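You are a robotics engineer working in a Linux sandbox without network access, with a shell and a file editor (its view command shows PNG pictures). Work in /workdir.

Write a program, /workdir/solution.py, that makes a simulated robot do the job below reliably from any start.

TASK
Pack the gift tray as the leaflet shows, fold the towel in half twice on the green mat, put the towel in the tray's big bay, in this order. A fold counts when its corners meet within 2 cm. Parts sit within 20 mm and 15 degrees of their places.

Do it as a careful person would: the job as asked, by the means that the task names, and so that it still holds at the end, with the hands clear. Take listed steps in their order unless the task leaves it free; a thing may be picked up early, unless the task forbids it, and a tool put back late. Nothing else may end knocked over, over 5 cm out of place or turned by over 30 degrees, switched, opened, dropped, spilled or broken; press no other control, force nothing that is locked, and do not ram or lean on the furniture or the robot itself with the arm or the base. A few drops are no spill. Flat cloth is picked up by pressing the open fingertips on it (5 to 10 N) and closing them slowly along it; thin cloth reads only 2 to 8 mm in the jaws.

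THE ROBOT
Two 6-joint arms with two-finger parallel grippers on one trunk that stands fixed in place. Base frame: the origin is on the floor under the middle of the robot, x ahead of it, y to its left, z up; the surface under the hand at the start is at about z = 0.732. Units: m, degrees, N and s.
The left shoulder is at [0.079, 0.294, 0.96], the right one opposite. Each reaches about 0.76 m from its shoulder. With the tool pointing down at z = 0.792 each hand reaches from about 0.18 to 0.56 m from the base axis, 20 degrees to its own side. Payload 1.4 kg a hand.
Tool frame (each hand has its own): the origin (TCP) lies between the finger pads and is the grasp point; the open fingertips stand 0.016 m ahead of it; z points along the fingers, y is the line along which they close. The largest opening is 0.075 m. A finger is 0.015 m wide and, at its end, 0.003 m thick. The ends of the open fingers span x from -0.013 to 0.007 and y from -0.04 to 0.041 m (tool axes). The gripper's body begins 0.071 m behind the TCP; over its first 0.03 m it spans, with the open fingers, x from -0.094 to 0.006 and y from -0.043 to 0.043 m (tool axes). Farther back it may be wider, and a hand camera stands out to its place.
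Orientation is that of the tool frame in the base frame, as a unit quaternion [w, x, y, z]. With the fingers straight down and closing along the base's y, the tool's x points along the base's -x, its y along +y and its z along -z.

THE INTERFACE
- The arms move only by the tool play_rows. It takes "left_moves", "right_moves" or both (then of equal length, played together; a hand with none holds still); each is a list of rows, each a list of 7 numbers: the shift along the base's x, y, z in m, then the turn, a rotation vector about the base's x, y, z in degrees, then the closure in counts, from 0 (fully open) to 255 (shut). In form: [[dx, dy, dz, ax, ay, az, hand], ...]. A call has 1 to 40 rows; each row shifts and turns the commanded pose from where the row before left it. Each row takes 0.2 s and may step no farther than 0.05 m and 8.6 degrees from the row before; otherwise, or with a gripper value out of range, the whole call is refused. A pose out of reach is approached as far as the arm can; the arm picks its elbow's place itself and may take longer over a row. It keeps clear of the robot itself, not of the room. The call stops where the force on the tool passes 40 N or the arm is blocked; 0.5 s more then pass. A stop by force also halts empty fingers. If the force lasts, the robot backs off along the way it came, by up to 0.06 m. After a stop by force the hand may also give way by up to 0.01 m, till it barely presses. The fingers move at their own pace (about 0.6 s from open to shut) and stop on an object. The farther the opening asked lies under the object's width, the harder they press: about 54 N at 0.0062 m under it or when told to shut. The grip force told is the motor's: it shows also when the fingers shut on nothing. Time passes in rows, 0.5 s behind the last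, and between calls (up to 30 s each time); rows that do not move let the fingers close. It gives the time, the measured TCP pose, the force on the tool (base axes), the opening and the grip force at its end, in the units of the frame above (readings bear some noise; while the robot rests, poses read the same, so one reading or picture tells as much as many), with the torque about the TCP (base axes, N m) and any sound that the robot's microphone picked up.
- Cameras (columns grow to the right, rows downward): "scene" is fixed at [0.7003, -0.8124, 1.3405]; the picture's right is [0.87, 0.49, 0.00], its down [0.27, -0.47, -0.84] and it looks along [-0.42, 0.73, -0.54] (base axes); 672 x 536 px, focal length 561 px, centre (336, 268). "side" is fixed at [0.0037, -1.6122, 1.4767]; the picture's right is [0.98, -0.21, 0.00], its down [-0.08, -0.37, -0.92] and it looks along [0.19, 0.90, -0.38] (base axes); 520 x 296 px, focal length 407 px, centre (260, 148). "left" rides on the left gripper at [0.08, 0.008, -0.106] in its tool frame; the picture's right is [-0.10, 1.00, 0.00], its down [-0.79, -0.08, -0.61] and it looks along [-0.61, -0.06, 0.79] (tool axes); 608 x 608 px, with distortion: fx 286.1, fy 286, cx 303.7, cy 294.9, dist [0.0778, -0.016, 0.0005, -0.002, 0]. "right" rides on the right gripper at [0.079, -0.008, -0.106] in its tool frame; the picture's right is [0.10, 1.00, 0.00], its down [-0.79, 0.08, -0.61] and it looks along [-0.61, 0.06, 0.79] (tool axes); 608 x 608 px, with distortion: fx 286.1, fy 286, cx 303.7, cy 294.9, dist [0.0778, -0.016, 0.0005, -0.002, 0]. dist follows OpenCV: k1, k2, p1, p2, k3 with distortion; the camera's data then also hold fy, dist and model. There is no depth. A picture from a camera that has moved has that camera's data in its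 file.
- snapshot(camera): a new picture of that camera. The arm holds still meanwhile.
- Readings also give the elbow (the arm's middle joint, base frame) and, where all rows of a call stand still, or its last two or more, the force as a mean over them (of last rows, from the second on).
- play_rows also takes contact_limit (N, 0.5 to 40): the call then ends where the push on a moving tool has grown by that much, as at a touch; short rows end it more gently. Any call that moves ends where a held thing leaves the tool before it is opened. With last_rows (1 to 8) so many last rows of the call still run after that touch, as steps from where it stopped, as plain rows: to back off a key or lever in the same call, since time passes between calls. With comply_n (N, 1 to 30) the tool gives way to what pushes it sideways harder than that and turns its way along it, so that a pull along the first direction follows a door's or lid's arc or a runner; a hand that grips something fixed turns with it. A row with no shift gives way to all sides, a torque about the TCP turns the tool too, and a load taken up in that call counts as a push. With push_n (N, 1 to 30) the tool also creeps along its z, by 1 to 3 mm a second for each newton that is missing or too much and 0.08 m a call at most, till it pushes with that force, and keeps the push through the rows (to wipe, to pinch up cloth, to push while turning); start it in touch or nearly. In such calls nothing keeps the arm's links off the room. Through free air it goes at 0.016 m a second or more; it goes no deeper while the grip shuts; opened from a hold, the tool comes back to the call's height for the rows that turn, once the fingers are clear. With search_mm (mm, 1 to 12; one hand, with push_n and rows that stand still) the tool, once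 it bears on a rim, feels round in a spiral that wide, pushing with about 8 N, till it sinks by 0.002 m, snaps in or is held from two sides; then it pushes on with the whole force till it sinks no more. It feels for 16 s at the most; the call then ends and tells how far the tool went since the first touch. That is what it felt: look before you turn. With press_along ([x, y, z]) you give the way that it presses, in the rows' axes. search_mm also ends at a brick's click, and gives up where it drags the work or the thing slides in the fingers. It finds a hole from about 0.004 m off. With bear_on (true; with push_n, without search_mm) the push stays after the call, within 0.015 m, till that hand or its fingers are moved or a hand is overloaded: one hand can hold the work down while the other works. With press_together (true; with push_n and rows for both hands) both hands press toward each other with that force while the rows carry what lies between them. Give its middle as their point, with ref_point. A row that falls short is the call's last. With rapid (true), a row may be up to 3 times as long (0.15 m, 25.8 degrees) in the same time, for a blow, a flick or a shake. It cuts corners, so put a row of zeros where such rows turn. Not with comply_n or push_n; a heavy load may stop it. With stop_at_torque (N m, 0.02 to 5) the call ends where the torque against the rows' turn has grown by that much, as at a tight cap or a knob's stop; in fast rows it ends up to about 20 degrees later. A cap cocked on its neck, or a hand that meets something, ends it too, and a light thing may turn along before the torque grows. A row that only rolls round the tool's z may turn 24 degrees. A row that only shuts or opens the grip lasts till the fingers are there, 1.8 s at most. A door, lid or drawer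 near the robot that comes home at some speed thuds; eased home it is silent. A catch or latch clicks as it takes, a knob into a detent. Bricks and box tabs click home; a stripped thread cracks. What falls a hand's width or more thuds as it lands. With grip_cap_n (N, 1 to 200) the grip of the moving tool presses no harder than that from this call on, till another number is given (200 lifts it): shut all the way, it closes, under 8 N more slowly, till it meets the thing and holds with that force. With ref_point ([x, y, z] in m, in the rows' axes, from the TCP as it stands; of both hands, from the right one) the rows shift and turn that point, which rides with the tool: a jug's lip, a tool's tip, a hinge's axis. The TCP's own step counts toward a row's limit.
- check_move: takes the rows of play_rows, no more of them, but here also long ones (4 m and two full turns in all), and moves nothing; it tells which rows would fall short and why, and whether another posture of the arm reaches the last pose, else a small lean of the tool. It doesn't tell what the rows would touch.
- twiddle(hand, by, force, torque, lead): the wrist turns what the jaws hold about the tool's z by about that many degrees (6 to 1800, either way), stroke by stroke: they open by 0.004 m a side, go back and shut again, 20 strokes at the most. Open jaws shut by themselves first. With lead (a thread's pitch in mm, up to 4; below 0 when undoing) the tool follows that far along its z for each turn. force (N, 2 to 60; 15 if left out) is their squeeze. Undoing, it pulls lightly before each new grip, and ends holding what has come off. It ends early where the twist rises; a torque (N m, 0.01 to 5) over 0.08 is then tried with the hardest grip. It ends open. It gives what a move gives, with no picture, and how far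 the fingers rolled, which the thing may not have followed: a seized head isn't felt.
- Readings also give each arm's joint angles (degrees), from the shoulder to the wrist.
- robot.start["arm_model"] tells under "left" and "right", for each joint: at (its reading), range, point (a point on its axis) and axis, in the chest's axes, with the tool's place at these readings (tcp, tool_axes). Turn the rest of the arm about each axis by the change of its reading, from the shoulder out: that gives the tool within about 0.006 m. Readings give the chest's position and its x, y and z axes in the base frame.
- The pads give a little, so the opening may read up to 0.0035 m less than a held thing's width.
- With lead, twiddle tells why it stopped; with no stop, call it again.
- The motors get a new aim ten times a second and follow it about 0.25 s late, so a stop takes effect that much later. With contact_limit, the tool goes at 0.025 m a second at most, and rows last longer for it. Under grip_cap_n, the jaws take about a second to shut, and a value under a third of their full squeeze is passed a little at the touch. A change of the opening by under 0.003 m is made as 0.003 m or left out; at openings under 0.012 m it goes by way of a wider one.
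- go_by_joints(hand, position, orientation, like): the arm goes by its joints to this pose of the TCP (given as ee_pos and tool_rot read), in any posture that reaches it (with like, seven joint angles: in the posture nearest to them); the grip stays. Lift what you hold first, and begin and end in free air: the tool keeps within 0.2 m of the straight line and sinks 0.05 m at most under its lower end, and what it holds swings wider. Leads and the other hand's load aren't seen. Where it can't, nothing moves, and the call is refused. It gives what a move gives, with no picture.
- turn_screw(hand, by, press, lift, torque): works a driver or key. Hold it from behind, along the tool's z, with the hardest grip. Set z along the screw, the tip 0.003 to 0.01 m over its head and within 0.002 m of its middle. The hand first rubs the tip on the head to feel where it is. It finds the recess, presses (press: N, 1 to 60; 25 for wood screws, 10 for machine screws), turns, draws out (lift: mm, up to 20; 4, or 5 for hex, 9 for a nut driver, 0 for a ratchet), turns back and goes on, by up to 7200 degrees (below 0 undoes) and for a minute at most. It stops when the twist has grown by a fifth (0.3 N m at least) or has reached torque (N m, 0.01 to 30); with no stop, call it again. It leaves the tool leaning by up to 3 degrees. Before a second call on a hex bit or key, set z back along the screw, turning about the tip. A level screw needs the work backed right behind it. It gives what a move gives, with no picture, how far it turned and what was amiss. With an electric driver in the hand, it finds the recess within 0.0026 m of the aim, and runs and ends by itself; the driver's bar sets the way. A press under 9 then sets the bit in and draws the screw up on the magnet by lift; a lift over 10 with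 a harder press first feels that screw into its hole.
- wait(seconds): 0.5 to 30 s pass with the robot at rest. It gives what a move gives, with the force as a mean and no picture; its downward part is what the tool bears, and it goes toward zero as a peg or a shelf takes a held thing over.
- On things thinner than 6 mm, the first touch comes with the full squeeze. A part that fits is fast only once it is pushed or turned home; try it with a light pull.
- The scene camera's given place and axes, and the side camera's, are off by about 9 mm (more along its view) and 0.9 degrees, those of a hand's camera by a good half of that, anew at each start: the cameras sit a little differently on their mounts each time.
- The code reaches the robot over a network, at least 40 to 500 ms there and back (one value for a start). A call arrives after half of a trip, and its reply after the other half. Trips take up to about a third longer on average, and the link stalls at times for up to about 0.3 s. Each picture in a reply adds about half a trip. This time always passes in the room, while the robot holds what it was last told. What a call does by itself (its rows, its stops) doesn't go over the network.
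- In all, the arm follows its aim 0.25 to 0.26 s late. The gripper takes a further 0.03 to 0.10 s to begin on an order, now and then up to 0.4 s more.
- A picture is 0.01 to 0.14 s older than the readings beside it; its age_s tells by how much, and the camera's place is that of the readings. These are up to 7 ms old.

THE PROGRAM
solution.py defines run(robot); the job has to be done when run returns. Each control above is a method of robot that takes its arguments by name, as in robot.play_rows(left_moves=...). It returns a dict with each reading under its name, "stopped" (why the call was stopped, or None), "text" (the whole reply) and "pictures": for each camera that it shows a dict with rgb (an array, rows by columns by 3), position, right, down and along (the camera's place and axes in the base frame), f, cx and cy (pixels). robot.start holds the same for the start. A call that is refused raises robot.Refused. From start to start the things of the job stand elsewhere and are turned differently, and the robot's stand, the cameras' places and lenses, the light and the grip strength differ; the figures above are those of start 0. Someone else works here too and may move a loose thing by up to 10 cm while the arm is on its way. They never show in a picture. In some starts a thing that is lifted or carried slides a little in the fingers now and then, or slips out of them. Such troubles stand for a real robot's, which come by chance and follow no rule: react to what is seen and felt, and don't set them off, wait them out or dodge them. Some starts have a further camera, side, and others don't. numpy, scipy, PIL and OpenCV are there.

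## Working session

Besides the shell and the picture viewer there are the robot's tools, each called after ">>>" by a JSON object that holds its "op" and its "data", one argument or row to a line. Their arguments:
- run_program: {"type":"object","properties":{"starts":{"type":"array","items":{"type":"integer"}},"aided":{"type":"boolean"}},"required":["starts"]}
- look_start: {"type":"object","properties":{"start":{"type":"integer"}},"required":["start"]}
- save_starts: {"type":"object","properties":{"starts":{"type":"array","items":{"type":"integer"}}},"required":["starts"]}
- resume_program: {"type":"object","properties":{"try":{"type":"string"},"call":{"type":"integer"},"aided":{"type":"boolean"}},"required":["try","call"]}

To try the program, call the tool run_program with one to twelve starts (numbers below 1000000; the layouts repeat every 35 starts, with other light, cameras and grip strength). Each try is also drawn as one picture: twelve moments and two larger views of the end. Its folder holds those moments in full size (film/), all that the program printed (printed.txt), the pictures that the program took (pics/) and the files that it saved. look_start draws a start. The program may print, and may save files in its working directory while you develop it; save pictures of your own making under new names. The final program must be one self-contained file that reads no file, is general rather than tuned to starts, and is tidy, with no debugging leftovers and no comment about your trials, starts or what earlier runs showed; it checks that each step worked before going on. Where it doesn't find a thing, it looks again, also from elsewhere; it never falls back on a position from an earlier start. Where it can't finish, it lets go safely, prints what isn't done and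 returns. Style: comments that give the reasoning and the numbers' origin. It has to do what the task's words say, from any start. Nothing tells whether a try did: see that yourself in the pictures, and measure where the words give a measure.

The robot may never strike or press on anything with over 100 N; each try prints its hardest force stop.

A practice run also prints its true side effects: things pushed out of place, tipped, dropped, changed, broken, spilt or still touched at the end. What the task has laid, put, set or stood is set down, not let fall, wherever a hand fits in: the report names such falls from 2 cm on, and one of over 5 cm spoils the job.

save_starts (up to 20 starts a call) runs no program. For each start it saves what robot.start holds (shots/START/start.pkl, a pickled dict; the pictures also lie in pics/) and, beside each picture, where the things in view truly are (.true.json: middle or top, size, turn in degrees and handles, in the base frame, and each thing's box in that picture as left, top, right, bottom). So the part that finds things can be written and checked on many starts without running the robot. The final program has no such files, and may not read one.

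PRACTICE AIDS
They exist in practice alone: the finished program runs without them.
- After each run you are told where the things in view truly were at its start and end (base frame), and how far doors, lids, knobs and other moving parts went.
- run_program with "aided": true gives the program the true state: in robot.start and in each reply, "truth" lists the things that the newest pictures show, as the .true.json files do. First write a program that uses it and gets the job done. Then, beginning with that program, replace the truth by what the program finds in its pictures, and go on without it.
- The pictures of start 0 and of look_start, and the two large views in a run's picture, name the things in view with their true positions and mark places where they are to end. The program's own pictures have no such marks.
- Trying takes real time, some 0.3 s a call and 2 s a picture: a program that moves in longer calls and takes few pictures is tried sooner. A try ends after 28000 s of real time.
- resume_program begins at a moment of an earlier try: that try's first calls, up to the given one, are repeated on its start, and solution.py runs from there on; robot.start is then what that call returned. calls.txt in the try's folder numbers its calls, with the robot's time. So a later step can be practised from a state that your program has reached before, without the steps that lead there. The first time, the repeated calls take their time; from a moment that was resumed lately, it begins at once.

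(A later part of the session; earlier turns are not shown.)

```bash
cd /workdir && cat src/a_geom.py src/d_space.py src/e_arms.py
```

```text
"""Pack the bath-set gift tray, fold the towel twice and lay it in the tray's big bay.

The readings put a hand up to some degrees off, so the program first calibrates both arms and
their cameras on the mat and the tray, and then plans in true coordinates (m, degrees).
"""
import collections
import contextlib
import copy
import functools
import itertools
import math

import cv2
import numpy as np
from scipy import ndimage, spatial

HANDS = ("left", "right")
UP = np.array([0.0, 0.0, 1.0])

# Sizes of the things of the job. Heights are above the floor.
TABLE_Z = 0.730
MAT_Z = 0.732
MAT_HALF = np.array([0.160, 0.210])
TRAY_HALF = np.array([0.135, 0.185])
TRAY_TOP_Z = 0.766
TRAY_FLOOR_Z = 0.735


class Trouble(Exception):
    """A step of the job could not be done."""


# ---------------------------------------------------------------------------------------------
# Poses and kinematics
# ---------------------------------------------------------------------------------------------

def rotation(vector):
    return cv2.Rodrigues(np.radians(np.asarray(vector, float)))[0]


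def rotation_vector(matrix):
    return np.degrees(cv2.Rodrigues(np.ascontiguousarray(matrix))[0].ravel())


def rot_x(angle):
    c, s = math.cos(math.radians(angle)), math.sin(math.radians(angle))
    return np.array([[1, 0, 0], [0, c, -s], [0, s, c]])


def rot_y(angle):
    c, s = math.cos(math.radians(angle)), math.sin(math.radians(angle))
    return np.array([[c, 0, s], [0, 1, 0], [-s, 0, c]])


def rot_z(angle):
    c, s = math.cos(math.radians(angle)), math.sin(math.radians(angle))
    return np.array([[c, -s, 0], [s, c, 0], [0, 0, 1]])


def wrap(angle, period=360.0):
    return (angle + period / 2) % period - period / 2


def unit(vector):
    return vector / np.maximum(np.linalg.norm(vector, axis=-1, keepdims=True), 1e-12)


def pose(position, axes=None):
    result = np.eye(4)
    result[:3, 3] = position
    if axes is not None:
        result[:3, :3] = axes
    return result


def flat_pose(x, y, z, yaw):
    return pose((x, y, z), rot_z(yaw))


def yaw_of(frame):
    return math.degrees(math.atan2(frame[1, 0], frame[0, 0]))


def inverse(frame):
    return pose(-frame[:3, :3].T @ frame[:3, 3], frame[:3, :3].T)


def carry(frame, points):
    """Points given in a frame, in that frame's parent."""
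    return np.asarray(points, float) @ frame[:3, :3].T + frame[:3, 3]


def shifted(frame, shift):
    return pose(frame[:3, 3] + shift, frame[:3, :3])


def blend(a, b, share):
    turn = rotation(share * rotation_vector(b[:3, :3] @ a[:3, :3].T))
    return pose(a[:3, 3] + share * (b[:3, 3] - a[:3, 3]), turn @ a[:3, :3])


def gap(a, b):
    """Distance and angle between two poses."""
    return (np.linalg.norm(b[:3, 3] - a[:3, 3]),
            np.linalg.norm(rotation_vector(b[:3, :3] @ a[:3, :3].T)))


def box_corners(low, high):
    return np.array(list(itertools.product(*zip(low, high))), float)


def box_surface(low, high, spacing):
    """Points on the faces of a box."""
    lines = [np.linspace(a, b, 2 + int((b - a) / spacing)) for a, b in zip(low, high)]
    points = np.stack(np.meshgrid(*lines, indexing="ij"), -1).reshape(-1, 3)
    return points[(np.isclose(points, low) | np.isclose(points, high)).any(1)]


def tool_axes(heading, tilt, bank=0.0):
    """Fingers down, the camera looking towards `heading`, the fingers tilted that way by `tilt`.

    Without bank the closing line stays level, so both fingertips are equally high.
    """
    return rot_z(heading) @ rot_y(-tilt) @ rot_x(bank) @ np.diag([-1.0, 1.0, -1.0])


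def tip_pose(point, heading, tilt, bank=0.0):
    """The tool's pose with the middle between its fingertips' lower edges at this point."""
    axes = tool_axes(heading, tilt, bank)
    return pose(point - axes @ (np.clip(tilt, -3, 3) * 0.001, 0, FINGERTIP_Z), axes)


# Link lengths and joint ranges as arm_model gives them (its locked third joint is left out).
SHOULDER_OFFSET, UPPER_ARM, FOREARM, WRIST_LINK = 0.020, 0.2640, 0.2522, 0.0740
FOREARM_BEND = 13.75
TCP_FROM_WRIST = np.array([0.0437, 0.0, 0.1663])
JOINT_RANGE = np.array([[-148, 173], [-88, 118], [2, 175], [-88, 88], [2, 178], [-118, 118]], float)
MIRROR = {"left": -1.0, "right": 1.0}
ARM_BASE = {"left": np.array([0.06, 0.30, 0.96]), "right": np.array([0.06, -0.30, 0.96])}


def arm_chain(hand, joints):
    """The tool's pose, a point on each joint's axis, and each joint's axis."""
    side = MIRROR[hand]
    plane = rot_z(side * joints[0])
    shoulder = ARM_BASE[hand] + plane[:, 0] * SHOULDER_OFFSET
    elbow = shoulder + plane @ rot_y(joints[1])[:, 2] * UPPER_ARM
    pitch = elbow + plane @ rot_y(joints[1] + joints[2] - FOREARM_BEND)[:, 2] * FOREARM
    link = plane @ rot_y(joints[1] + joints[2] + joints[3])
    wrist = pitch + link[:, 2] * WRIST_LINK
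    axes = link @ rot_x(side * (joints[4] - 90)) @ rot_z(side * joints[5])
    across = plane[:, 1]
    return (pose(wrist + axes @ TCP_FROM_WRIST, axes),
            np.array([ARM_BASE[hand], shoulder, elbow, pitch, wrist, wrist]),
            np.array([side * UP, across, across, across, side * link[:, 0], side * axes[:, 2]]))


def solve_arm(hand, tools):
    """The joint angles (elbow up) for one tool pose or an array of them; NaN where too far away."""
    side = MIRROR[hand]
    x, y, z = np.moveaxis(tools[..., :3, 3] - tools[..., :3, :3] @ TCP_FROM_WRIST - ARM_BASE[hand], -1, 0)
    bearing = np.arctan2(y, x)
    # The tool's axes as seen in the arm's own upright plane.
    c, s = np.cos(bearing)[..., None], np.sin(bearing)[..., None]
    ahead = c * tools[..., 0, :3] + s * tools[..., 1, :3]
    aside = c * tools[..., 1, :3] - s * tools[..., 0, :3]
    pitch = np.arctan2(ahead[..., 2], tools[..., 2, 2]) % (2 * np.pi)
    swing = -np.arcsin(np.clip(aside[..., 2], -1, 1))
    roll = np.arctan2(aside[..., 0], aside[..., 1])
    out = np.hypot(x, y) - SHOULDER_OFFSET - WRIST_LINK * np.sin(pitch)
    up = z - WRIST_LINK * np.cos(pitch)
    cosine = (out ** 2 + up ** 2 - UPPER_ARM ** 2 - FOREARM ** 2) / (2 * UPPER_ARM * FOREARM)
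    bend = np.arccos(np.where(np.abs(cosine) <= 1, cosine, np.nan))
    shoulder = np.arctan2(out, up) - np.arctan2(FOREARM * np.sin(bend), UPPER_ARM + FOREARM * cosine)
    elbow = bend + math.radians(FOREARM_BEND)
    return np.degrees(np.stack([side * bearing, shoulder, elbow, pitch - shoulder - elbow,
                                np.pi / 2 + side * swing, side * roll], -1))


def joint_room(joints):
    """Degrees to the nearest joint limit.

    An elbow within 16 degrees of straight counts as one: there the arm swings and misreads forces.
    """
    room = np.minimum(joints - JOINT_RANGE[:, 0], JOINT_RANGE[:, 1] - joints).min(-1)
    return np.nan_to_num(np.minimum(room, joints[..., 2] - FOREARM_BEND - 16), nan=-180.0)


def gravity_torques(tool, points, axes):
    """Rough torque of the arm's own weight about each joint (N m), from masses of a light arm."""
    masses = np.array([1.2, 0.5, 0.6, 0.4, 0.4, 0.7])
    places = np.array([(points[1] + points[2]) / 2, points[2], (points[2] + points[3]) / 2,
                       points[3], points[4], points[4] + tool[:3, :3] @ (0.01, 0.0, 0.07)])
    beyond = np.arange(6) >= np.array([0, 0, 2, 4, 5, 5])[:, None]
    lever = (beyond * masses) @ places - (beyond @ masses)[:, None] * points
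    return 9.81 * (lever[:, 0] * axes[:, 1] - lever[:, 1] * axes[:, 0])


# One finger, seen from the side and from the camera (tool axes, stereo from two openings):
# for each z, the x of its flaring far edge and its thickness. Its near edge is straight.
FINGER_NEAR_X = 0.0055
FINGERTIP_Z = 0.016
FINGER_Z = np.array([16, 10, 2, -4, -9, -14, -20, -26, -34, -42, -49, -55, -60]) * 1e-3
FINGER_FAR_X = np.array([-6, -10.5, -18.5, -24, -28.5, -33.5, -38, -44, -53, -64, -77, -90, -92]) * 1e-3
FINGER_THICKNESS = np.array([3.2, 3.9, 5.3, 6.4, 7.3, 8.6, 10.3, 12.8, 16.3, 19.0, 21.8, 23.6, 24]) * 1e-3
FINGER_PAD = 0.001      # the visible inner face lies this far behind the opening that is read
OPEN = 0.075


def finger_points(opening, side):
    """Corners of one finger's cross-sections: (section, corner, xyz), outer corners first."""
    inner = np.full_like(FINGER_Z, side * (opening / 2 + FINGER_PAD))
    outer = side * (opening / 2 + FINGER_THICKNESS)
    near = np.full_like(FINGER_Z, FINGER_NEAR_X)
    return np.stack([np.c_[near, outer, FINGER_Z], np.c_[FINGER_FAR_X, outer, FINGER_Z],
                     np.c_[FINGER_FAR_X, inner, FINGER_Z], np.c_[near, inner, FINGER_Z]], axis=1)


# ---------------------------------------------------------------------------------------------
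# Free space
# ---------------------------------------------------------------------------------------------

# The gripper's body and its camera (tool axes), each with 3 mm to spare.
GRIPPER_POINTS = np.vstack([box_surface((-0.097, -0.046, -0.104), (0.009, 0.046, -0.055), 0.018),
                            box_surface((0.065, -0.026, -0.131), (0.105, 0.026, -0.093), 0.014)])
# The wrist's motors and the links are 34 mm in radius at most; balls of 44 mm stand in for them.
LINK_BALL = 0.044 * unit(box_surface((-1, -1, -1), (1, 1, 1), 1.5))


@functools.lru_cache(maxsize=None)
def hand_points(opening):
    """Points on the fingers and the gripper, in the tool frame."""
    levels = np.arange(FINGERTIP_Z, -0.072, -0.003)
    points = [GRIPPER_POINTS]
    for side in (-1, 1):
        corners = finger_points(opening, side).reshape(len(FINGER_Z), -1)
        corners = np.array([np.interp(-levels, -FINGER_Z, column) for column in corners.T])
        corners = corners.T.reshape(-1, 4, 3)
        points += [corners.reshape(-1, 3), corners[::2, :2].mean(1), corners[::2, 2:].mean(1)]
    return np.vstack(points)


def link_points(hand, joints):
    """Points around the forearm and the wrist."""
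    tool, points, axes = arm_chain(hand, joints)
    elbow, pitch, wrist = points[2:5]
    outward = -MIRROR[hand] * axes[4]       # the fifth joint's housing juts out this way
    centres = [elbow + (pitch - elbow) * share for share in (0, 0.25, 0.5, 0.75)]
    centres += [pitch + 0.012 * axes[3], pitch - 0.012 * axes[3], wrist,
                wrist + 0.04 * tool[:3, 2], wrist + 0.075 * outward]
    return (np.array(centres)[:, None] + LINK_BALL).reshape(-1, 3)


FINE_GRID = Grid((0.1, -0.8), (0.9, 0.75), 0.001)
# The platform on which the arms stand, and their feet, as far as the robot keeps clear of them.
ROBOT_SOLIDS = [box_corners((0.0, -0.43, 0.79), (0.165, 0.43, 0.85)),
                box_corners((0.0, 0.24, 0.85), (0.135, 0.36, 1.0)),
                box_corners((0.0, -0.36, 0.85), (0.135, -0.24, 1.0))]
# The tray's floor, its four walls and its two dividers (mm, from the middle of its floor).
TRAY_SOLIDS = [box_corners(low, high) * 1e-3 for low, high in (
    ((-135, -185, -5), (135, 185, 0)),
    ((-135, -185, 0), (-130, 185, 31)), ((130, -185, 0), (135, 185, 31)),
    ((-135, -185, 0), (135, -180, 31)), ((-135, 180, 0), (135, 185, 31)),
    ((-135, -4.5, 0), (135, 0, 31)), ((70, -185, 0), (74, 0, 31)))]
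# Another job's things, up to 62 mm high, lie from 5 cm to the right of the tray on.
NEIGHBOURS = box_corners((-0.2, -0.6, 0), (0.2, -0.235, 0.065))
TOWEL_HALF = np.array([0.131, 0.191])
TOWEL_Z = 0.7365


class Space:
    """The room as a map of heights, with convex solids standing in it."""

    def __init__(self, solids):
        self.heights = np.full(FINE_GRID.shape, TABLE_Z, np.float32)
        for corners in solids:
            low, high = FINE_GRID.index(corners.min(0)), FINE_GRID.index(corners.max(0))
            window = np.s_[low[0]:high[0] + 1, low[1]:high[1] + 1]
            cells = FINE_GRID.points[window]
            covered = np.zeros(cells.shape[:2], np.uint8)
            fill_hull(covered, (corners[:, :2] - cells[0, 0])[:, ::-1] / FINE_GRID.cell, 1)
            faces = spatial.ConvexHull(corners).equations
            faces = faces[faces[:, 2] > 0.1]
            tops = (-(cells @ faces[:, :2].T + faces[:, 3]) / faces[:, 2]).min(-1)
            self.heights[window] = np.maximum(self.heights[window], covered * tops)
        self.widened = {}

    def headroom(self, points, margin):
        """How far the lowest of the points stays above whatever is within `margin` of it."""
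        if margin not in self.widened:
            self.widened[margin] = cv2.dilate(self.heights, disc(round(margin / FINE_GRID.cell)))
        return (points[..., 2] - self.widened[margin][FINE_GRID.index(points)]).min()


# ---------------------------------------------------------------------------------------------
# Moving the arms
# ---------------------------------------------------------------------------------------------

ROW_SHIFT, ROW_TURN = 0.040, 7.0     # per row at full pace, safely under 0.05 m and 8.6 degrees
STRETCHED_ELBOW = 50.0
TRAVEL_MARGIN = 0.010                # the hand trails its path by about this much at full pace


def joint_line(*corners):
    """Joint angles along straight lines between the corners, at most 2 degrees apart."""
    return np.vstack([np.linspace(a, b, 2 + int(np.abs(b - a).max() / 2))
                      for a, b in zip(corners, corners[1:])])


def pose_line(*corners):
    """Poses along straight lines between the corners, at most 8 mm and 3 degrees apart."""
    poses = [corners[0]]
    for a, b in zip(corners, corners[1:]):
        distance, angle = gap(a, b)
        count = 1 + int(max(distance / 0.008, angle / 3))
        poses += [blend(a, b, k / count) for k in range(1, count + 1)]
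    return poses


class Arms:
    """Both arms, commanded in true coordinates.

    Every move is reckoned from where the readings put the arm, so errors of tracking never add up.
    """

    def __init__(self, robot):
        self.robot = robot
        self.calibration = Calibration()
        self.joints, self.opening, self.squeeze, self.force = {}, {}, {}, {}
        self.slack = {hand: np.zeros(6) for hand in HANDS}
        self.asked_opening = {hand: OPEN for hand in HANDS}
        self.gains = {hand: np.ones(3) for hand in HANDS}      # each camera's white balance
        self.read(robot.start)

    def read(self, reply):
        for hand in HANDS:
            joints = np.delete(reply[hand + "_joint angles"], 2)
            moved = joints - self.joints.get(hand, joints)
            self.slack[hand] = np.where(abs(moved) > 0.25, -BACKLASH * np.sign(moved), self.slack[hand])
            self.joints[hand] = joints
            self.opening[hand] = reply[hand + "_gripper_width"]
            self.squeeze[hand] = reply[hand + "_grasp_force"]
            self.force[hand] = np.array(reply[hand + "_contact_force"])

    def tool(self, hand):
        return self.calibration.true_tool(hand, self.joints[hand], self.slack[hand])

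    def reach(self, hand, tools, room=1.0):
        """The joint angles along a run of tool poses; None if the arm cannot follow it."""
        path = []
        for tool in tools:
            joints = self.calibration.joints_for(hand, tool)
            if joint_room(joints) < room or (path and np.abs(joints - path[-1]).max() > 60):
                return None
            path.append(joints)

    def above(self, hand, tool, height):
        """The pose that much higher, drawn in a little if the arm is at full stretch; else None."""
        inward = unit((ARM_BASE[hand] - tool[:3, 3]) * (1, 1, 0))
        poses = (shifted(tool, height * UP + pull * inward) for pull in np.arange(0, 0.005 + abs(height) / 3, 0.003))
        return next((lifted for lifted in poses if self.reach(hand, [lifted]) is not None), None)

    def headroom(self, hand, joints, space, margin, opening, load=()):
        """How far the arm, and a load given in tool axes, stay above things within the margin."""
        tool = self.calibration.true_tool(hand, joints)
        links = carry(tool @ inverse(arm_chain(hand, joints)[0]), link_points(hand, joints))
        own = np.vstack([hand_points(round(opening, 3)), np.reshape(load, (-1, 3))])
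        points = np.vstack([carry(tool, own), links])
        low, high = OTHER_ARM[hand]
        return -1.0 if ((points > low) & (points < high)).all(1).any() else space.headroom(points, margin)

    def is_free(self, hand, path, space, opening, load=()):
        """Whether a path keeps its distance, which may shrink within 6 degrees of its ends."""
        from_ends = np.minimum(np.abs(path - path[0]).max(1), np.abs(path - path[-1]).max(1))
        for k in np.argsort(np.arange(len(path)) % 5, kind="stable"):     # coarse first
            margin = TRAVEL_MARGIN if from_ends[k] > 6 else 0.0
            if from_ends[k] > 1 and self.headroom(hand, path[k], space, margin, opening, load) < margin:
                return False
        return True

    def send(self, poses, openings, **options):
        """Play rows through the given poses (as the robot reads them); tells why it stopped."""
        rows = {}
        for hand, run in poses.items():
            closures = np.interp(openings[hand], (0, OPEN), (255, 0))
            rows[hand] = [[*map(float, b[:3, 3] - a[:3, 3]),
                           *map(float, rotation_vector(b[:3, :3] @ a[:3, :3].T)), round(closure)]
                          for a, b, closure in zip(run, run[1:], map(float, closures))]
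            self.asked_opening[hand] = openings[hand][-1]
        for first in range(0, max(map(len, rows.values())), 40):
            reply = self.robot.play_rows(
                **{hand + "_moves": rows[hand][first:first + 40] for hand in rows}, **options)
            self.read(reply)
            if reply["stopped"]:
                return reply["stopped"]
        return None

    def follow(self, paths, pace=1.0, opening=None, **options):
        """Follow joint paths of equal length, starting and ending gently."""
        paths = {hand: np.vstack([self.joints[hand], path]) for hand, path in paths.items()}
        steps = []
        for hand, path in paths.items():
            poses = [arm_chain(hand, joints)[0] for joints in path]
            gaps = np.array([gap(a, b) for a, b in zip(poses, poses[1:])])
            steps.append((gaps / (ROW_SHIFT, ROW_TURN)).max(1) / pace + 1e-9)
        progress = np.r_[0, np.max(steps, axis=0).cumsum()]
        # A row at the end lets the arm come to rest; stretched out, it swings for a second more.
        stretched = min(path[-1, 2] for path in paths.values()) < STRETCHED_ELBOW
        rows = np.r_[0, 0.5, np.ones(int(progress[-1])), 0.5, np.zeros(6 if stretched else 1)].cumsum()
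        rows *= progress[-1] / rows[-1]
        poses, openings = {}, {}
        for hand, path in paths.items():
            joints = np.array([np.interp(rows, progress, column) for column in path.T]).T
            poses[hand] = [arm_chain(hand, row)[0] for row in joints]
            openings[hand] = [self.asked_opening[hand] if opening is None else opening] * (len(rows) - 1)
        return self.send(poses, openings, **options)

    def move(self, runs, pace=0.5, **options):
        """Take each tool in a straight line through its poses; tells why it stopped."""
        count = max(len(pose_line(self.tool(hand), run[0])) for hand, run in runs.items())
        paths = {}
        for hand, run in runs.items():
            lead_in = [blend(self.tool(hand), run[0], k / count) for k in range(1, count)]
            paths[hand] = self.reach(hand, lead_in + list(run), room=-3.0)
            if paths[hand] is None:
                raise Trouble(f"the {hand} arm cannot reach where it should go")
        return self.follow(paths, pace, **options)

    def arrive(self, hand, goal, strokes=3):
        """Go slowly to a pose near things; tells whether nothing kept the tool from getting there.

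        Friction leaves a stroke up to 5 mm off, with the arm stretched up to 15 mm, so more strokes
        follow. A stroke that ends much farther off has met something.
        """
        stretched = int(self.joints[hand][2] < STRETCHED_ELBOW)
        limit = 0.020 if stretched else 0.012
        for _ in range(strokes + stretched):
            distance, angle = gap(self.tool(hand), goal)
            if distance < 0.15 * limit and angle < 1.5:
                break
            if self.move({hand: [goal]}, pace=0.2) or gap(self.tool(hand), goal)[0] > limit:
                return False
        return self.tool(hand)[2, 3] - goal[2, 3] < limit / 2

    def rise(self, hand, height, pace=0.3):
        """Lift or lower the hand, as far as it can be; tells why it stopped."""
        tools = [self.above(hand, self.tool(hand), step) for step in np.linspace(0, height, 7)[1:]]
        tools = [tool for tool in tools if tool is not None]
        return self.move({hand: tools}, pace) if tools else None

    def grip(self, hands, opening, rows=1, **options):
        """Change the opening over a number of rows while the hands stand still."""
        return self.send({hand: [np.eye(4)] * (rows + 1) for hand in hands},
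                         {hand: np.linspace(self.asked_opening[hand], opening, rows + 1)[1:]
                          for hand in hands}, **options)

    def route(self, hand, goal, space, opening):
        """A free joint path to the goal: straight if possible, else with the arm drawn up and aside."""
        start = self.joints[hand]

        def aside(joints, up, out=0, swing=0):
            joints = joints + up * np.array([0, -1, 0.3, 0.4, 0, 0]) + (swing, out, -out, 0, 0, 0)
            return np.clip(joints, JOINT_RANGE[:, 0] + 2, JOINT_RANGE[:, 1] - 2)

        steps = sorted(itertools.product((8, 16, 0, 28), (0, 12, 24, -12), (0, 8, 20, -10)), key=np.linalg.norm)
        detours = [[aside((start + goal) / 2, up)] for up in (0, 8, 16)]
        detours += [[aside(start, *step), aside(goal, *step)] for step in steps]
        detours += [[aside(start, *step), PARKED[hand], aside(goal, *step)] for step in steps]
        paths = (joint_line(start, *detour, goal) for detour in detours)
        return next((path for path in paths if self.is_free(hand, path, space, opening)), None)

    def travel(self, hand, goal, space, opening=OPEN):
        """Take the empty hand through free air to these joint angles."""
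        if np.abs(goal - self.joints[hand]).max() < 1 and abs(opening - self.opening[hand]) < 0.004:
            return
        for _ in range(2):
            path = self.route(hand, goal, space, max(opening, self.opening[hand]))
            if path is None:
                raise Trouble(f"the {hand} arm finds no free way")
            stopped = self.follow({hand: path}, opening=opening)
            if not stopped and gap(self.tool(hand), self.calibration.true_tool(hand, goal))[0] < 0.02:
                return
        raise Trouble(f"the {hand} arm was stopped on its way")

    def picture(self, hand):
        view = View(self.robot.snapshot(camera=hand)["pictures"][hand], hand, self.joints[hand],
                    self.slack[hand], self.opening[hand])
        return self.prepare(view)

    def prepare(self, view):
        view.classify(self.gains[view.hand])
        view.mask_hand(self.calibration.mount(view.hand))
        self.calibration.locate(view)
        return view


def posture(hand, x, y, z, heading, tilt, bank):
    return solve_arm(hand, pose((x, y, z), tool_axes(heading, tilt, bank)))


# Out of the other arm's way and high above everything, in front of the own shoulder.
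PARKED = {"left": posture("left", 0.29, 0.31, 0.97, 0, 5, 0),
          "right": posture("right", 0.28, -0.42, 0.97, -25, 5, 0)}


def parking_box(hand):
    """The corners of a box around the parked hand and its wrist, with 2 cm to spare."""
    points = np.vstack([carry(arm_chain(hand, PARKED[hand])[0], hand_points(OPEN)), link_points(hand, PARKED[hand])])
    return points.min(0) - 0.02, points.max(0) + 0.02


OTHER_ARM = {"left": parking_box("right"), "right": parking_box("left")}

# Where the arms look from before anything is known (x, y, z, heading, tilt, bank): high and near
# the robot. Together these views cover the table and turn every joint both ways.
SURVEY = {"left": [(0.42, 0.30, 1.02, 25, 25, 0), (0.44, 0.20, 1.00, -10, 25, 0),
                   (0.48, 0.29, 0.93, -35, 15, -10), (0.45, 0.06, 0.86, -65, 25, -20),
                   (0.23, 0.03, 0.87, -10, 15, -10), (0.34, 0.20, 1.00, -45, 40, 5),
                   (0.23, 0.23, 0.87, 5, -25, -20), (0.30, 0.26, 0.97, 30, 0, 0)],
          "right": [(0.42, -0.15, 1.00, 10, 25, 0), (0.46, 0.00, 0.98, 95, 35, 0),
                    (0.32, -0.21, 0.92, 95, 10, -30), (0.34, -0.33, 0.87, 70, 30, 15),
                    (0.42, -0.54, 0.90, 35, 15, 0), (0.40, -0.42, 1.00, -15, 20, 0),
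                    (0.30, -0.24, 0.88, -65, -5, 30)]}
```

```bash
cd /workdir && cat src/h_scene.py src/j_pack.py
```

```text
# ---------------------------------------------------------------------------------------------
# Keeping track of the parts
# ---------------------------------------------------------------------------------------------

Match = collections.namedtuple("Match", "score pose quality seen")
# How far (m, degrees) a part may plausibly be from where it is expected, along and about x, y, z.
STANDING = (0.02, 0.02, 0, 0, 0, 20)
LEANING = (0.02, 0.02, 0.01, 15, 15, 20)
IN_JAWS = (0.008, 0.001, 0.008, 1.5, 8, 1.5)      # in tool axes: it slides and turns between the pads
GOOD_MATCH = 0.2         # mean evidence under a silhouette: about 0.3 to 1 on the part, under 0 beside it
SAFE_Z = 0.835           # with the TCP this high, the fingertips clear the tallest part
SIGHT_LINE = rot_y(-15)[:, 2]       # in tool axes: from the camera, well clear of the fingertips


class Scene:
    """Where things are, and how to look at them."""

    def __init__(self, arms):
        self.arms = arms
        self.parts = make_parts()
        self.surroundings, self.stripes = [], []

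    def fixtures(self):
        calibration = self.arms.calibration
        solids = [carry(calibration.tray, corners) for corners in TRAY_SOLIDS]
        solids.append(carry(calibration.mat, box_corners((*-MAT_HALF, -0.002), (*MAT_HALF, 0))))
        solids.append(carry(calibration.mat, box_corners((*-TOWEL_HALF, 0), (*TOWEL_HALF, TOWEL_Z - MAT_Z))))
        return solids

    def others(self, part):
        return [other for other in self.parts if other is not part and other.pose is not None]

    def space(self, without=None):
        parts = [corners for part in self.others(without) for corners in part.solids()]
        return Space(self.fixtures() + parts + self.surroundings + ROBOT_SOLIDS)

    def backdrop(self, without=None):
        """What the cameras see around a part, from back to front."""
        calibration = self.arms.calibration
        solids = [Solid(carry(calibration.mat, TABLE_CLOUD), "table")]
        solids += [Solid(carry(calibration.mat, MAT_CLOUD), "mat", "cloth")]
        solids += [Solid(points, "mat", "cloth", "stripe") for points in self.stripes]
        solids += [Solid(carry(calibration.tray, cloud), "wood") for cloud in TRAY_CLOUDS]
        solids += [Solid(corners) for corners in self.surroundings[::2]]     # leaflet, neighbours: any colour
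        for part in self.others(without):
            solids += [Solid(corners, colour) for corners, (colour, _) in zip(part.solids(), part.pieces)]
        return solids

    def in_tray(self, frame):
        return (np.abs(carry(inverse(self.arms.calibration.tray), frame[:3, 3])[:2]) < TRAY_HALF).all()

    def is_packed(self, part):
        """Within 13 mm and 10 degrees of its place: the task's 20 and 15, less the eyes' error."""
        place = self.arms.calibration.tray @ flat_pose(*part.place, 0, part.turns[0])
        return (part.pose is not None and part.is_near(place, 0.013, 10)
                and abs(part.pose[2, 3] - TRAY_FLOOR_Z) < 0.006)

    def rested(self, part, frame):
        """This pose, lowered or raised till the part stands on what is under its middle."""
        on_mat = np.abs(carry(inverse(self.arms.calibration.mat) @ frame, part.middle)[:2])
        ground = (TRAY_FLOOR_Z if self.in_tray(frame) else TOWEL_Z if (on_mat < TOWEL_HALF).all()
                  else MAT_Z if (on_mat < MAT_HALF).all() else TABLE_Z)
        return shifted(frame, (ground - carry(frame, part.corners)[:, 2].min()) * UP)

    # ---- Taking pictures

    def go(self, hand, joints, opening=OPEN):
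        """Take one hand to these joint angles, the other having got out of its way."""
        space = self.space()
        for other in HANDS:
            if other != hand:
                self.arms.travel(other, PARKED[other], space)
        self.arms.travel(hand, joints, space, opening)

    def look(self, hand):
        """A picture. It refines the calibration and, unless too close, shows whether the tray has been moved."""
        calibration, view = self.arms.calibration, self.arms.picture(hand)
        if view.camera[2, 3] > TRAY_TOP_Z + 0.12 and tray_misfit(view, calibration.place(Calibration.TRAY)) > 0.15:
            self.follow_tray(view)
        calibration.refine([view], (3, 2, 1, 1))
        return view

    def follow_tray(self, view):
        """Find the tray anew, if this view leaves no doubt where it is; what is in it goes along."""
        calibration = self.arms.calibration
        before, packed = calibration.tray, [part for part in self.others(None) if self.in_tray(part.pose)]
        trial = copy.deepcopy(calibration)
        trial.reset(Calibration.TRAY, rough_tray([view]), np.diag([20, 20, 4]) ** 2)
        trial.refine([view], COARSE_TO_FINE)
        settled = np.diag(trial.covariance)[Calibration.TRAY].max() < 10 ** 2      # one edge alone leaves it at 20 mm
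        if settled and tray_misfit(view, trial.place(Calibration.TRAY)) < 0.05 and gap(before, trial.tray)[0] < 0.12:
            calibration.state, calibration.covariance = trial.state, trial.covariance
            for part in packed:
                part.pose = calibration.tray @ inverse(before) @ part.pose

    def look_at(self, target, distance=0.24, unlike=None, steep=False):
        """A picture of a point from well above it; if asked, from straight above or unlike a given view."""
        arms, space, options = self.arms, self.space(), []
        for hand, heading, tilt, extra in itertools.product(HANDS, range(0, 360, 20), (-15, 0, 15, 30), (0, 0.08)):
            axes = tool_axes(heading, tilt)
            ray = axes @ SIGHT_LINE
            tool = pose(target - (distance + extra) * ray - axes @ nominal_mount(hand)[:3, 3], axes)
            joints = arms.calibration.rough_joints(hand, tool)
            if joint_room(joints) > 4 and tool[2, 3] > SAFE_Z:
                cost = 20 / joint_room(joints) + (joints[5] / 70) ** 2 + ((tilt - 5) / 25) ** 2
                cost += np.abs(joints - arms.joints[hand]).max() / 100 + 40 * extra
                cost += 10 * steep * np.linalg.norm(ray[:2])
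                if unlike is not None:
                    cost -= 8 * min(np.linalg.norm(ray - unit(target - unlike.camera[:3, 3])), 0.8)
                options.append((cost, hand, joints, target - np.linspace(0.1, distance)[:, None] * ray))
        for _, hand, joints, sight in sorted(options, key=lambda option: option[0]):
            if (space.headroom(sight, 0.0) > 0 and arms.headroom(hand, joints, space, 0.015, OPEN) > 0.015
                    and arms.route(hand, joints, space, OPEN) is not None):
                self.go(hand, joints)
                return self.look(hand)
        return None

    # ---- Finding parts in them

    def match(self, part, frame, views, solids, spreads=STANDING, axes=np.eye(3)):
        """The pose near this one that fits the views best, and how well it does."""
        for _ in range(3):
            screens = [facing_screen(view, part, frame, solids) for view in views]
            before, (frame, score) = frame, polish(part, frame, screens, axes, spreads)
            if part.round:      # a turn about its own axis cannot be seen
                frame = frame @ flat_pose(0, 0, 0, -yaw_of(inverse(before) @ frame))
            if gap(before, frame)[0] < 0.008:
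                break
        areas = np.array([screen.areas(part, frame) for screen in screens]) + 1e-9
        return Match(score, frame, score / areas[:, 0].sum(), (areas[:, 0] / areas[:, 1]).max())

    def in_jaws(self, part, held, squeeze, view):
        """The pose in the tool frame of a part that was held like this, squeezed to this share."""
        squeezed, solids = view.tool @ np.diag([1, squeeze, 1, 1]) @ held, self.backdrop(part)
        match, sunk = (self.match(part, shifted(squeezed, -depth * UP), [view], solids, IN_JAWS, view.tool[:3, :3])
                       for depth in (0.0, 0.016))
        # Having slid far down is the less likely, so it has to fit better by a fifth.
        screen, depth = facing_screen(view, part, squeezed, solids), carry(squeezed - sunk.pose, part.middle)[2]
        if depth > 0.012 and screen.score(part, sunk.pose) > 1.2 * abs(screen.score(part, match.pose)):
            match = sunk
        elif match.quality < 0.45:      # too little of it shows to tell
            return held
        return inverse(view.tool) @ match.pose @ np.linalg.inv(squeezed) @ view.tool @ held

    def match_anyhow(self, part, views, spot, solids, attitudes):
        """The best match near a spot, with the part turned in any way about the vertical."""
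        matches = []
        for attitude, first in itertools.product(attitudes, (0, 180)):      # heel and toe look much alike
            turns = [rot_z(first + yaw) @ attitude for yaw in range(0, 180, 10)]
            frames = [self.rested(part, pose(spot - turn @ part.middle, turn)) for turn in turns]
            best = sweep(part, views, frames, solids)
            matches.append(self.match(part, self.rested(part, best), views, solids))
        # Fallen over is the less likely, so it has to fit better by a twentieth.
        return max(matches, key=lambda match: match.score * (1.05 if match.pose[2, 2] > 0.9 else 1))

    def find(self, part, views, around, reach, attitudes=(np.eye(3),)):
        """The best match within reach of a point; None if there is no good one."""
        solids, matches = self.backdrop(part), []
        middle = np.r_[around[:2], TABLE_Z + part.middle[2]]
        for spot in likely_spots(part, views, middle, reach, solids)[:3]:
            near = [view for view in sorted(views, key=lambda view: -view.shows(spot))[:4] if view.shows(spot)]
            if near:
                matches.append(self.match_anyhow(part, near, spot, solids, attitudes))
        matches = [match for match in matches if match.quality > GOOD_MATCH and match.seen > 0.4]
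        return max(matches, key=lambda match: match.quality, default=None)

    def examine(self, part, spot, view):
        """Add a view of a spot from another side; tells whether the part is there, however it lies."""
        views = [view, self.look_at(spot, unlike=view) or view]
        flat = self.find(part, views, spot, 0.04, [np.eye(3)] + part.topples)
        if flat:
            part.pose = self.flat_or_leaning(part, flat, views)
        return bool(flat)

    def flat_or_leaning(self, part, flat, views):
        """Two views tell whether a part that matches lying flat does so, or leans on something."""
        leaning = self.match(part, flat.pose, views, self.backdrop(part), LEANING)
        raised = carry(leaning.pose, part.middle)[2] - carry(flat.pose, part.middle)[2]
        return leaning.pose if raised > 0.004 and leaning.score > 1.03 * flat.score else flat.pose

    def inspect(self, part, view):
        """Add a view from another side to see how a part has come to rest."""
        views = [view, self.look_at(carry(part.pose, part.middle), unlike=view) or view]
        part.pose = self.flat_or_leaning(part, self.match(part, part.pose, views, self.backdrop(part)), views)

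    def search(self, part):
        """Look for a part in more and more places, beginning where it was last."""
        calibration = self.arms.calibration
        for hand in HANDS:      # nothing low may move while it is not known where the part is
            if self.arms.tool(hand)[2, 3] < SAFE_Z - 0.01:
                self.arms.rise(hand, SAFE_Z - self.arms.tool(hand)[2, 3])
        spots = [carry(calibration.mat, (x, y, 0.015))
                 for y in (0.41, 0.27, 0.08, -0.12, -0.33, -0.52) for x in (-0.08, 0.08, 0.24 if y > 0.2 else 0)]
        if part.hint is not None:
            spots.sort(key=lambda spot: np.linalg.norm(spot - part.hint))
            spots.insert(0, np.r_[part.hint[:2], spots[0][2]])
        for spot in spots:
            view = self.look_at(spot, 0.28)
            match = view and self.find(part, [view], spot, 0.16, [np.eye(3)] + part.topples)
            spot = match and carry(match.pose, part.middle)
            if match and self.examine(part, spot, view if view.shows(spot) > 3.5 else self.look_at(spot) or view):
                if part.hint is not None and np.linalg.norm(carry(part.pose, part.middle) - part.hint) < 0.01:
                    part.false_alarms += 1
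                return
        raise Trouble(f"the {part.name} was not found")

    def recheck(self, part, view):
        """Update a part from a close view. Tells whether it and its neighbours are still there."""
        match = self.match(part, part.pose, [view], self.backdrop(part))
        if match.quality < GOOD_MATCH or gap(part.pose, match.pose)[0] > 0.015:
            part.lose()
            return False
        part.pose = match.pose
        for other in self.others(part):
            middle = carry(other.pose, other.middle)
            if other.false_alarms < 2 and view.shows(middle) > 3 and gap(other.pose, part.pose)[0] < 0.2:
                match = self.match(other, other.pose, [view], self.backdrop(other))
                if match.seen > 0.6 and (match.quality < GOOD_MATCH or gap(other.pose, match.pose)[0] > 0.015):
                    other.lose()
                    return False
        return True

    def tell_slides_apart(self, views):
        """Read LEFT and RIGHT on the heels, from nearer if need be, and name the slides by that."""
        slides, lead = self.parts[:2], 0.0
        for attempt in range(3):
            for slide, sign in zip(slides, (1, -1)):
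                heel = carry(slide.pose, WORD_MIDDLE)
                if attempt:
                    views = [self.look_at(heel, 0.2, views[-1] if attempt > 1 else None) or views[-1]]
                # A word that is there correlates by 0.45 to 0.9, anything else by 0.33 at most.
                scores = [read_heel(view, slide.pose) for view in views if view.shows(heel)]
                lead += sum(sign * (left - right) for left, right in scores if max(left, right) > 0.45)
            if abs(lead) > 0.4:
                break
        if abs(lead) < 0.2:
            raise Trouble("the left slide cannot be told from the right one")
        if lead < 0:
            slides[0].pose, slides[1].pose = slides[1].pose, slides[0].pose

    def explore(self):
        """Calibrate, and find everything. The parts are expected to the left of the mat."""
        views = survey(self.arms)
        calibration = self.arms.calibration
        self.surroundings = find_surroundings(views, calibration)
        self.stripes = find_stripes(views, calibration)
        for part in sorted(self.parts, key=lambda part: -part.radius):      # large ones hide small ones
            match = self.find(part, views, carry(calibration.mat, (0.08, 0.28, 0)), 0.28)
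            if match and match.quality > 0.55:
                part.pose = match.pose
            else:
                part.hint = match and carry(match.pose, part.middle)
                self.search(part)
        self.tell_slides_apart(views)


# ---------------------------------------------------------------------------------------------
# Packing the parts
# ---------------------------------------------------------------------------------------------

FOAM_SQUEEZED = 0.54      # the full grip squeezes a foam slide to this share of its width


class Slip(Exception):
    """The part has left the jaws."""


class Move:
    """One part taken up and set down by one hand, with a look before every step."""

    def __init__(self, scene, part, plan):
        self.scene, self.arms, self.part, self.plan, self.hand = scene, scene.arms, part, plan, plan.hand
        self.hold, self.width = part.grips[part.holds[plan.grip]], part.width(part.holds[plan.grip])
        self.squeezed = self.width * (FOAM_SQUEEZED if part.soft else 1.0)
        self.held = inverse(self.hold)          # the part's pose in the tool frame
        self.goal = inverse(self.arms.calibration.tray) @ plan.goal      # it moves with the tray

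    def approach(self):
        """Bring the open jaws around the part, if it still lies as planned; tells whether they are."""
        arms, scene, hand, part = self.arms, self.scene, self.hand, self.part
        planned, grip = part.pose, part.grips[self.plan.grip]
        heights = (max(HOVER, SAFE_Z - (planned @ grip)[2, 3]), HOVER)
        tool = next(tool for tool in (arms.above(hand, planned @ grip, h) for h in heights) if tool is not None)
        scene.go(hand, arms.reach(hand, [tool])[0], self.plan.opening)
        for height in (HOVER / 2, 0.0):
            if not scene.recheck(part, scene.look(hand)) or not part.is_near(planned, 0.008, 6):
                return False
            tool = arms.above(hand, part.pose @ grip, height)
            if tool is None:
                return False
            if not arms.arrive(hand, tool):      # the fingers have landed on something
                self.give_up_grip()
                return False
        return True

    def close(self):
        """Shut the jaws; tells whether they hold the part."""
        arms, hand, part = self.arms, self.hand, self.part
        # The jaws centre the part and turn it square; the rest of the hand's miss stays.
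        miss = inverse(arms.tool(hand)) @ part.pose @ part.grips[self.plan.grip]
        self.held = shifted(self.held, miss[:3, 3] * (1, 0, 1))
        if not part.soft:
            arms.grip([hand], self.width - 0.002, rows=3)      # slowly, so as not to knock it
        for _ in range(3):
            if not arms.grip([hand], 0.0, rows=2):
                break
        if -0.008 < arms.opening[hand] - self.squeezed < 0.015:
            return True
        arms.grip([hand], self.plan.opening, rows=3)
        self.give_up_grip()
        return False

    def give_up_grip(self):
        """Have the part looked at afresh, and prefer other pinches from now on."""
        if self.part.pose is not None:
            self.part.lose()
        self.part.grip_costs.reshape(-1, TILTS)[self.plan.grip // TILTS] += 3

    def check(self, result=None):
        """Pass on the result of a move, unless the jaws have shut on nothing."""
        if self.arms.opening[self.hand] < self.squeezed / 2:
            raise Slip()
        return result

    def has_slid(self):
        """See how the part sits in the jaws. Under 5 mm and 7 degrees, the eyes are as likely to err."""
        squeeze = self.arms.opening[self.hand] / self.width if self.part.soft else 1.0
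        seen = self.scene.in_jaws(self.part, self.held, squeeze, self.scene.look(self.hand))
        distance, angle = gap(inverse(self.held), inverse(seen))
        if distance < 0.005 and angle < 7:
            self.held = shifted(self.held, 0.3 * carry(seen - self.held, self.part.middle))
            return False
        self.held, self.hold = seen, inverse(seen)
        return True

    def find_way(self, to_towel):
        """A path for the lifted part to above its goal, or else to the next best one; None if none."""
        hand, tray, planner = self.hand, self.arms.calibration.tray, Planner(self.scene, self.part)
        start = shifted(self.arms.tool(hand), -CARRY_LIFTS[0] * UP)
        choices = [((tray @ self.goal)[None], 0.0), planner.relays([self.goal[:3, :3]])]
        if self.scene.in_tray(tray @ self.goal):
            choices = choices[1:] if to_towel else [choices[0], planner.places(), choices[1]]
        for (goals, costs), spare in itertools.product(choices, (0.0, 0.005)):
            goals = goals + spare * (pose(UP) - np.eye(4))       # the fingertips may now reach lower
            costs = costs + planner.strain(hand, goals, self.hold[None], room=0.5)[:, 0]
            way = planner.way(hand, start, self.hold, self.width, goals, costs)
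            if way:
                self.goal = inverse(tray) @ goals[way[0]]
                return way[1]
        return None

    def carry(self, to_towel):
        """Take the lifted part over, on a new way whenever it has slid; tells whether it got there."""
        arms, hand = self.arms, self.hand
        for _ in range(4):
            path = self.find_way(to_towel)
            if path is None:
                return False
            stopped = (self.check(arms.move({hand: [arms.calibration.true_tool(hand, path[0])]}, pace=0.3))
                       or self.check(arms.follow({hand: path}, pace=0.5)))
            if not (self.has_slid() or stopped):
                break
        return not stopped

    def lower(self):
        """Set the part down on its goal; tells whether it got all the way down."""
        arms, hand, tray = self.arms, self.hand, self.arms.calibration.tray
        goal, in_tray = tray @ self.goal @ inverse(self.held), self.scene.in_tray(tray @ self.goal)
        for height in (arms.tool(hand)[2, 3] - goal[2, 3], 0.008, 0.0):
            tool = arms.above(hand, goal, height)
            if tool is None:
                return False
            if not self.check(arms.arrive(hand, tool, strokes=2)):
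                return height < 0.01 and not in_tray      # on the towel there is nothing else to meet
        if in_tray and self.part.nudge:
            self.check(arms.arrive(hand, shifted(goal, self.part.nudge * tray[:3, 1]), strokes=2))
        return True

    def deliver(self):
        """Lift, carry and lower the part. What will not go into the tray is taken to the towel."""
        for misses in range(4):
            self.check(self.arms.rise(self.hand, CARRY_LIFTS[0], pace=0.25))
            self.has_slid()
            if not self.carry(to_towel=misses > 1):
                return False
            if self.lower():
                return True
        return False

    def put_down(self):
        """With no way to go, lower the part onto whatever is under it."""
        load = np.vstack([carry(self.held, self.part.surface), hand_points(round(self.width + RELEASE_SPARE, 3))])
        headroom = self.scene.space(without=self.part).headroom(carry(self.arms.tool(self.hand), load), 0.0)
        self.arms.rise(self.hand, -headroom, pace=0.2)

    def release(self, delivered):
        """Let go, and see whether the part stays as it was set down."""
        arms, scene, hand, part = self.arms, self.scene, self.hand, self.part
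        if not delivered:
            self.put_down()
        position, axes = (arms.tool(hand) @ self.held)[:3, 3], (arms.calibration.tray @ self.goal)[:3, :3]
        expected = part.pose = scene.rested(part, pose(position, axes))
        arms.grip([hand], min(self.width + RELEASE_SPARE + 0.002, OPEN), rows=2)
        arms.rise(hand, HOVER)
        view = scene.look(hand)
        if delivered:
            scene.recheck(part, view)
        if part.pose is not None:
            if not (delivered and part.is_near(expected, 0.009, 8)):
                part.lose()
            elif scene.in_tray(part.pose):
                scene.inspect(part, view)

    def run(self):
        try:
            if not (self.approach() and self.close()):
                return
        except Trouble:
            return self.give_up_grip()
        try:
            try:
                delivered = self.deliver()
            except Trouble:
                delivered = False
            self.release(delivered)
        except Slip:
            self.part.pose = self.arms.tool(self.hand) @ self.held
            self.part.lose()


def tug(scene, part, hand, tool, shift):
    """Move a part along the table with the shut fingertips: pressed on foam, or else from behind."""
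    arms, planned = scene.arms, part.pose
    scene.go(hand, arms.reach(hand, [arms.above(hand, tool, HOVER)])[0], 0.0)
    if scene.recheck(part, scene.look(hand)) and part.is_near(planned, 0.008, 6):
        tool = shifted(tool, (part.pose - planned)[:3, 3])
        if all(end is not None and arms.arrive(hand, end) for end in (arms.above(hand, tool, z) for z in (0.03, 0.002))):
            press = dict(push_n=4, press_along=[0, 0, -1]) if part.soft else {}
            arms.grip([hand], 0.0, rows=5, **press)
            arms.move({hand: [shifted(arms.tool(hand), shift)]}, pace=0.12, **press)
            part.pose = shifted(part.pose, shift)
        part.lose()


def clear_around(scene, part):
    """Move the nearest loose neighbour that can be taken onto the towel; tells whether one was."""
    loose = [other for other in scene.others(part) if not scene.is_packed(other)]
    for other in sorted(loose, key=lambda other: gap(other.pose, part.pose)[0]):
        planner = Planner(scene, other)
        plan = gap(other.pose, part.pose)[0] < 0.2 and planner.plan_either(*planner.relays())
        if plan:
            Move(scene, other, plan).run()
            return True
    return False


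def pack(scene, part):
    """Bring one part to its place, in as many moves as that takes."""
    for _ in range(12):
        for lost in scene.parts:
            if lost.pose is None:
                scene.search(lost)
        if scene.is_packed(part):
            return
        planner = Planner(scene, part)
        plan = planner.next_move()
        way = None if plan else planner.tug()
        if plan:
            Move(scene, part, plan).run()
        elif way:
            tug(scene, part, *way)
        elif not clear_around(scene, part):
            raise Trouble(f"no hand can take the {part.name}")
    raise Trouble(f"the {part.name} did not get to its place")
```

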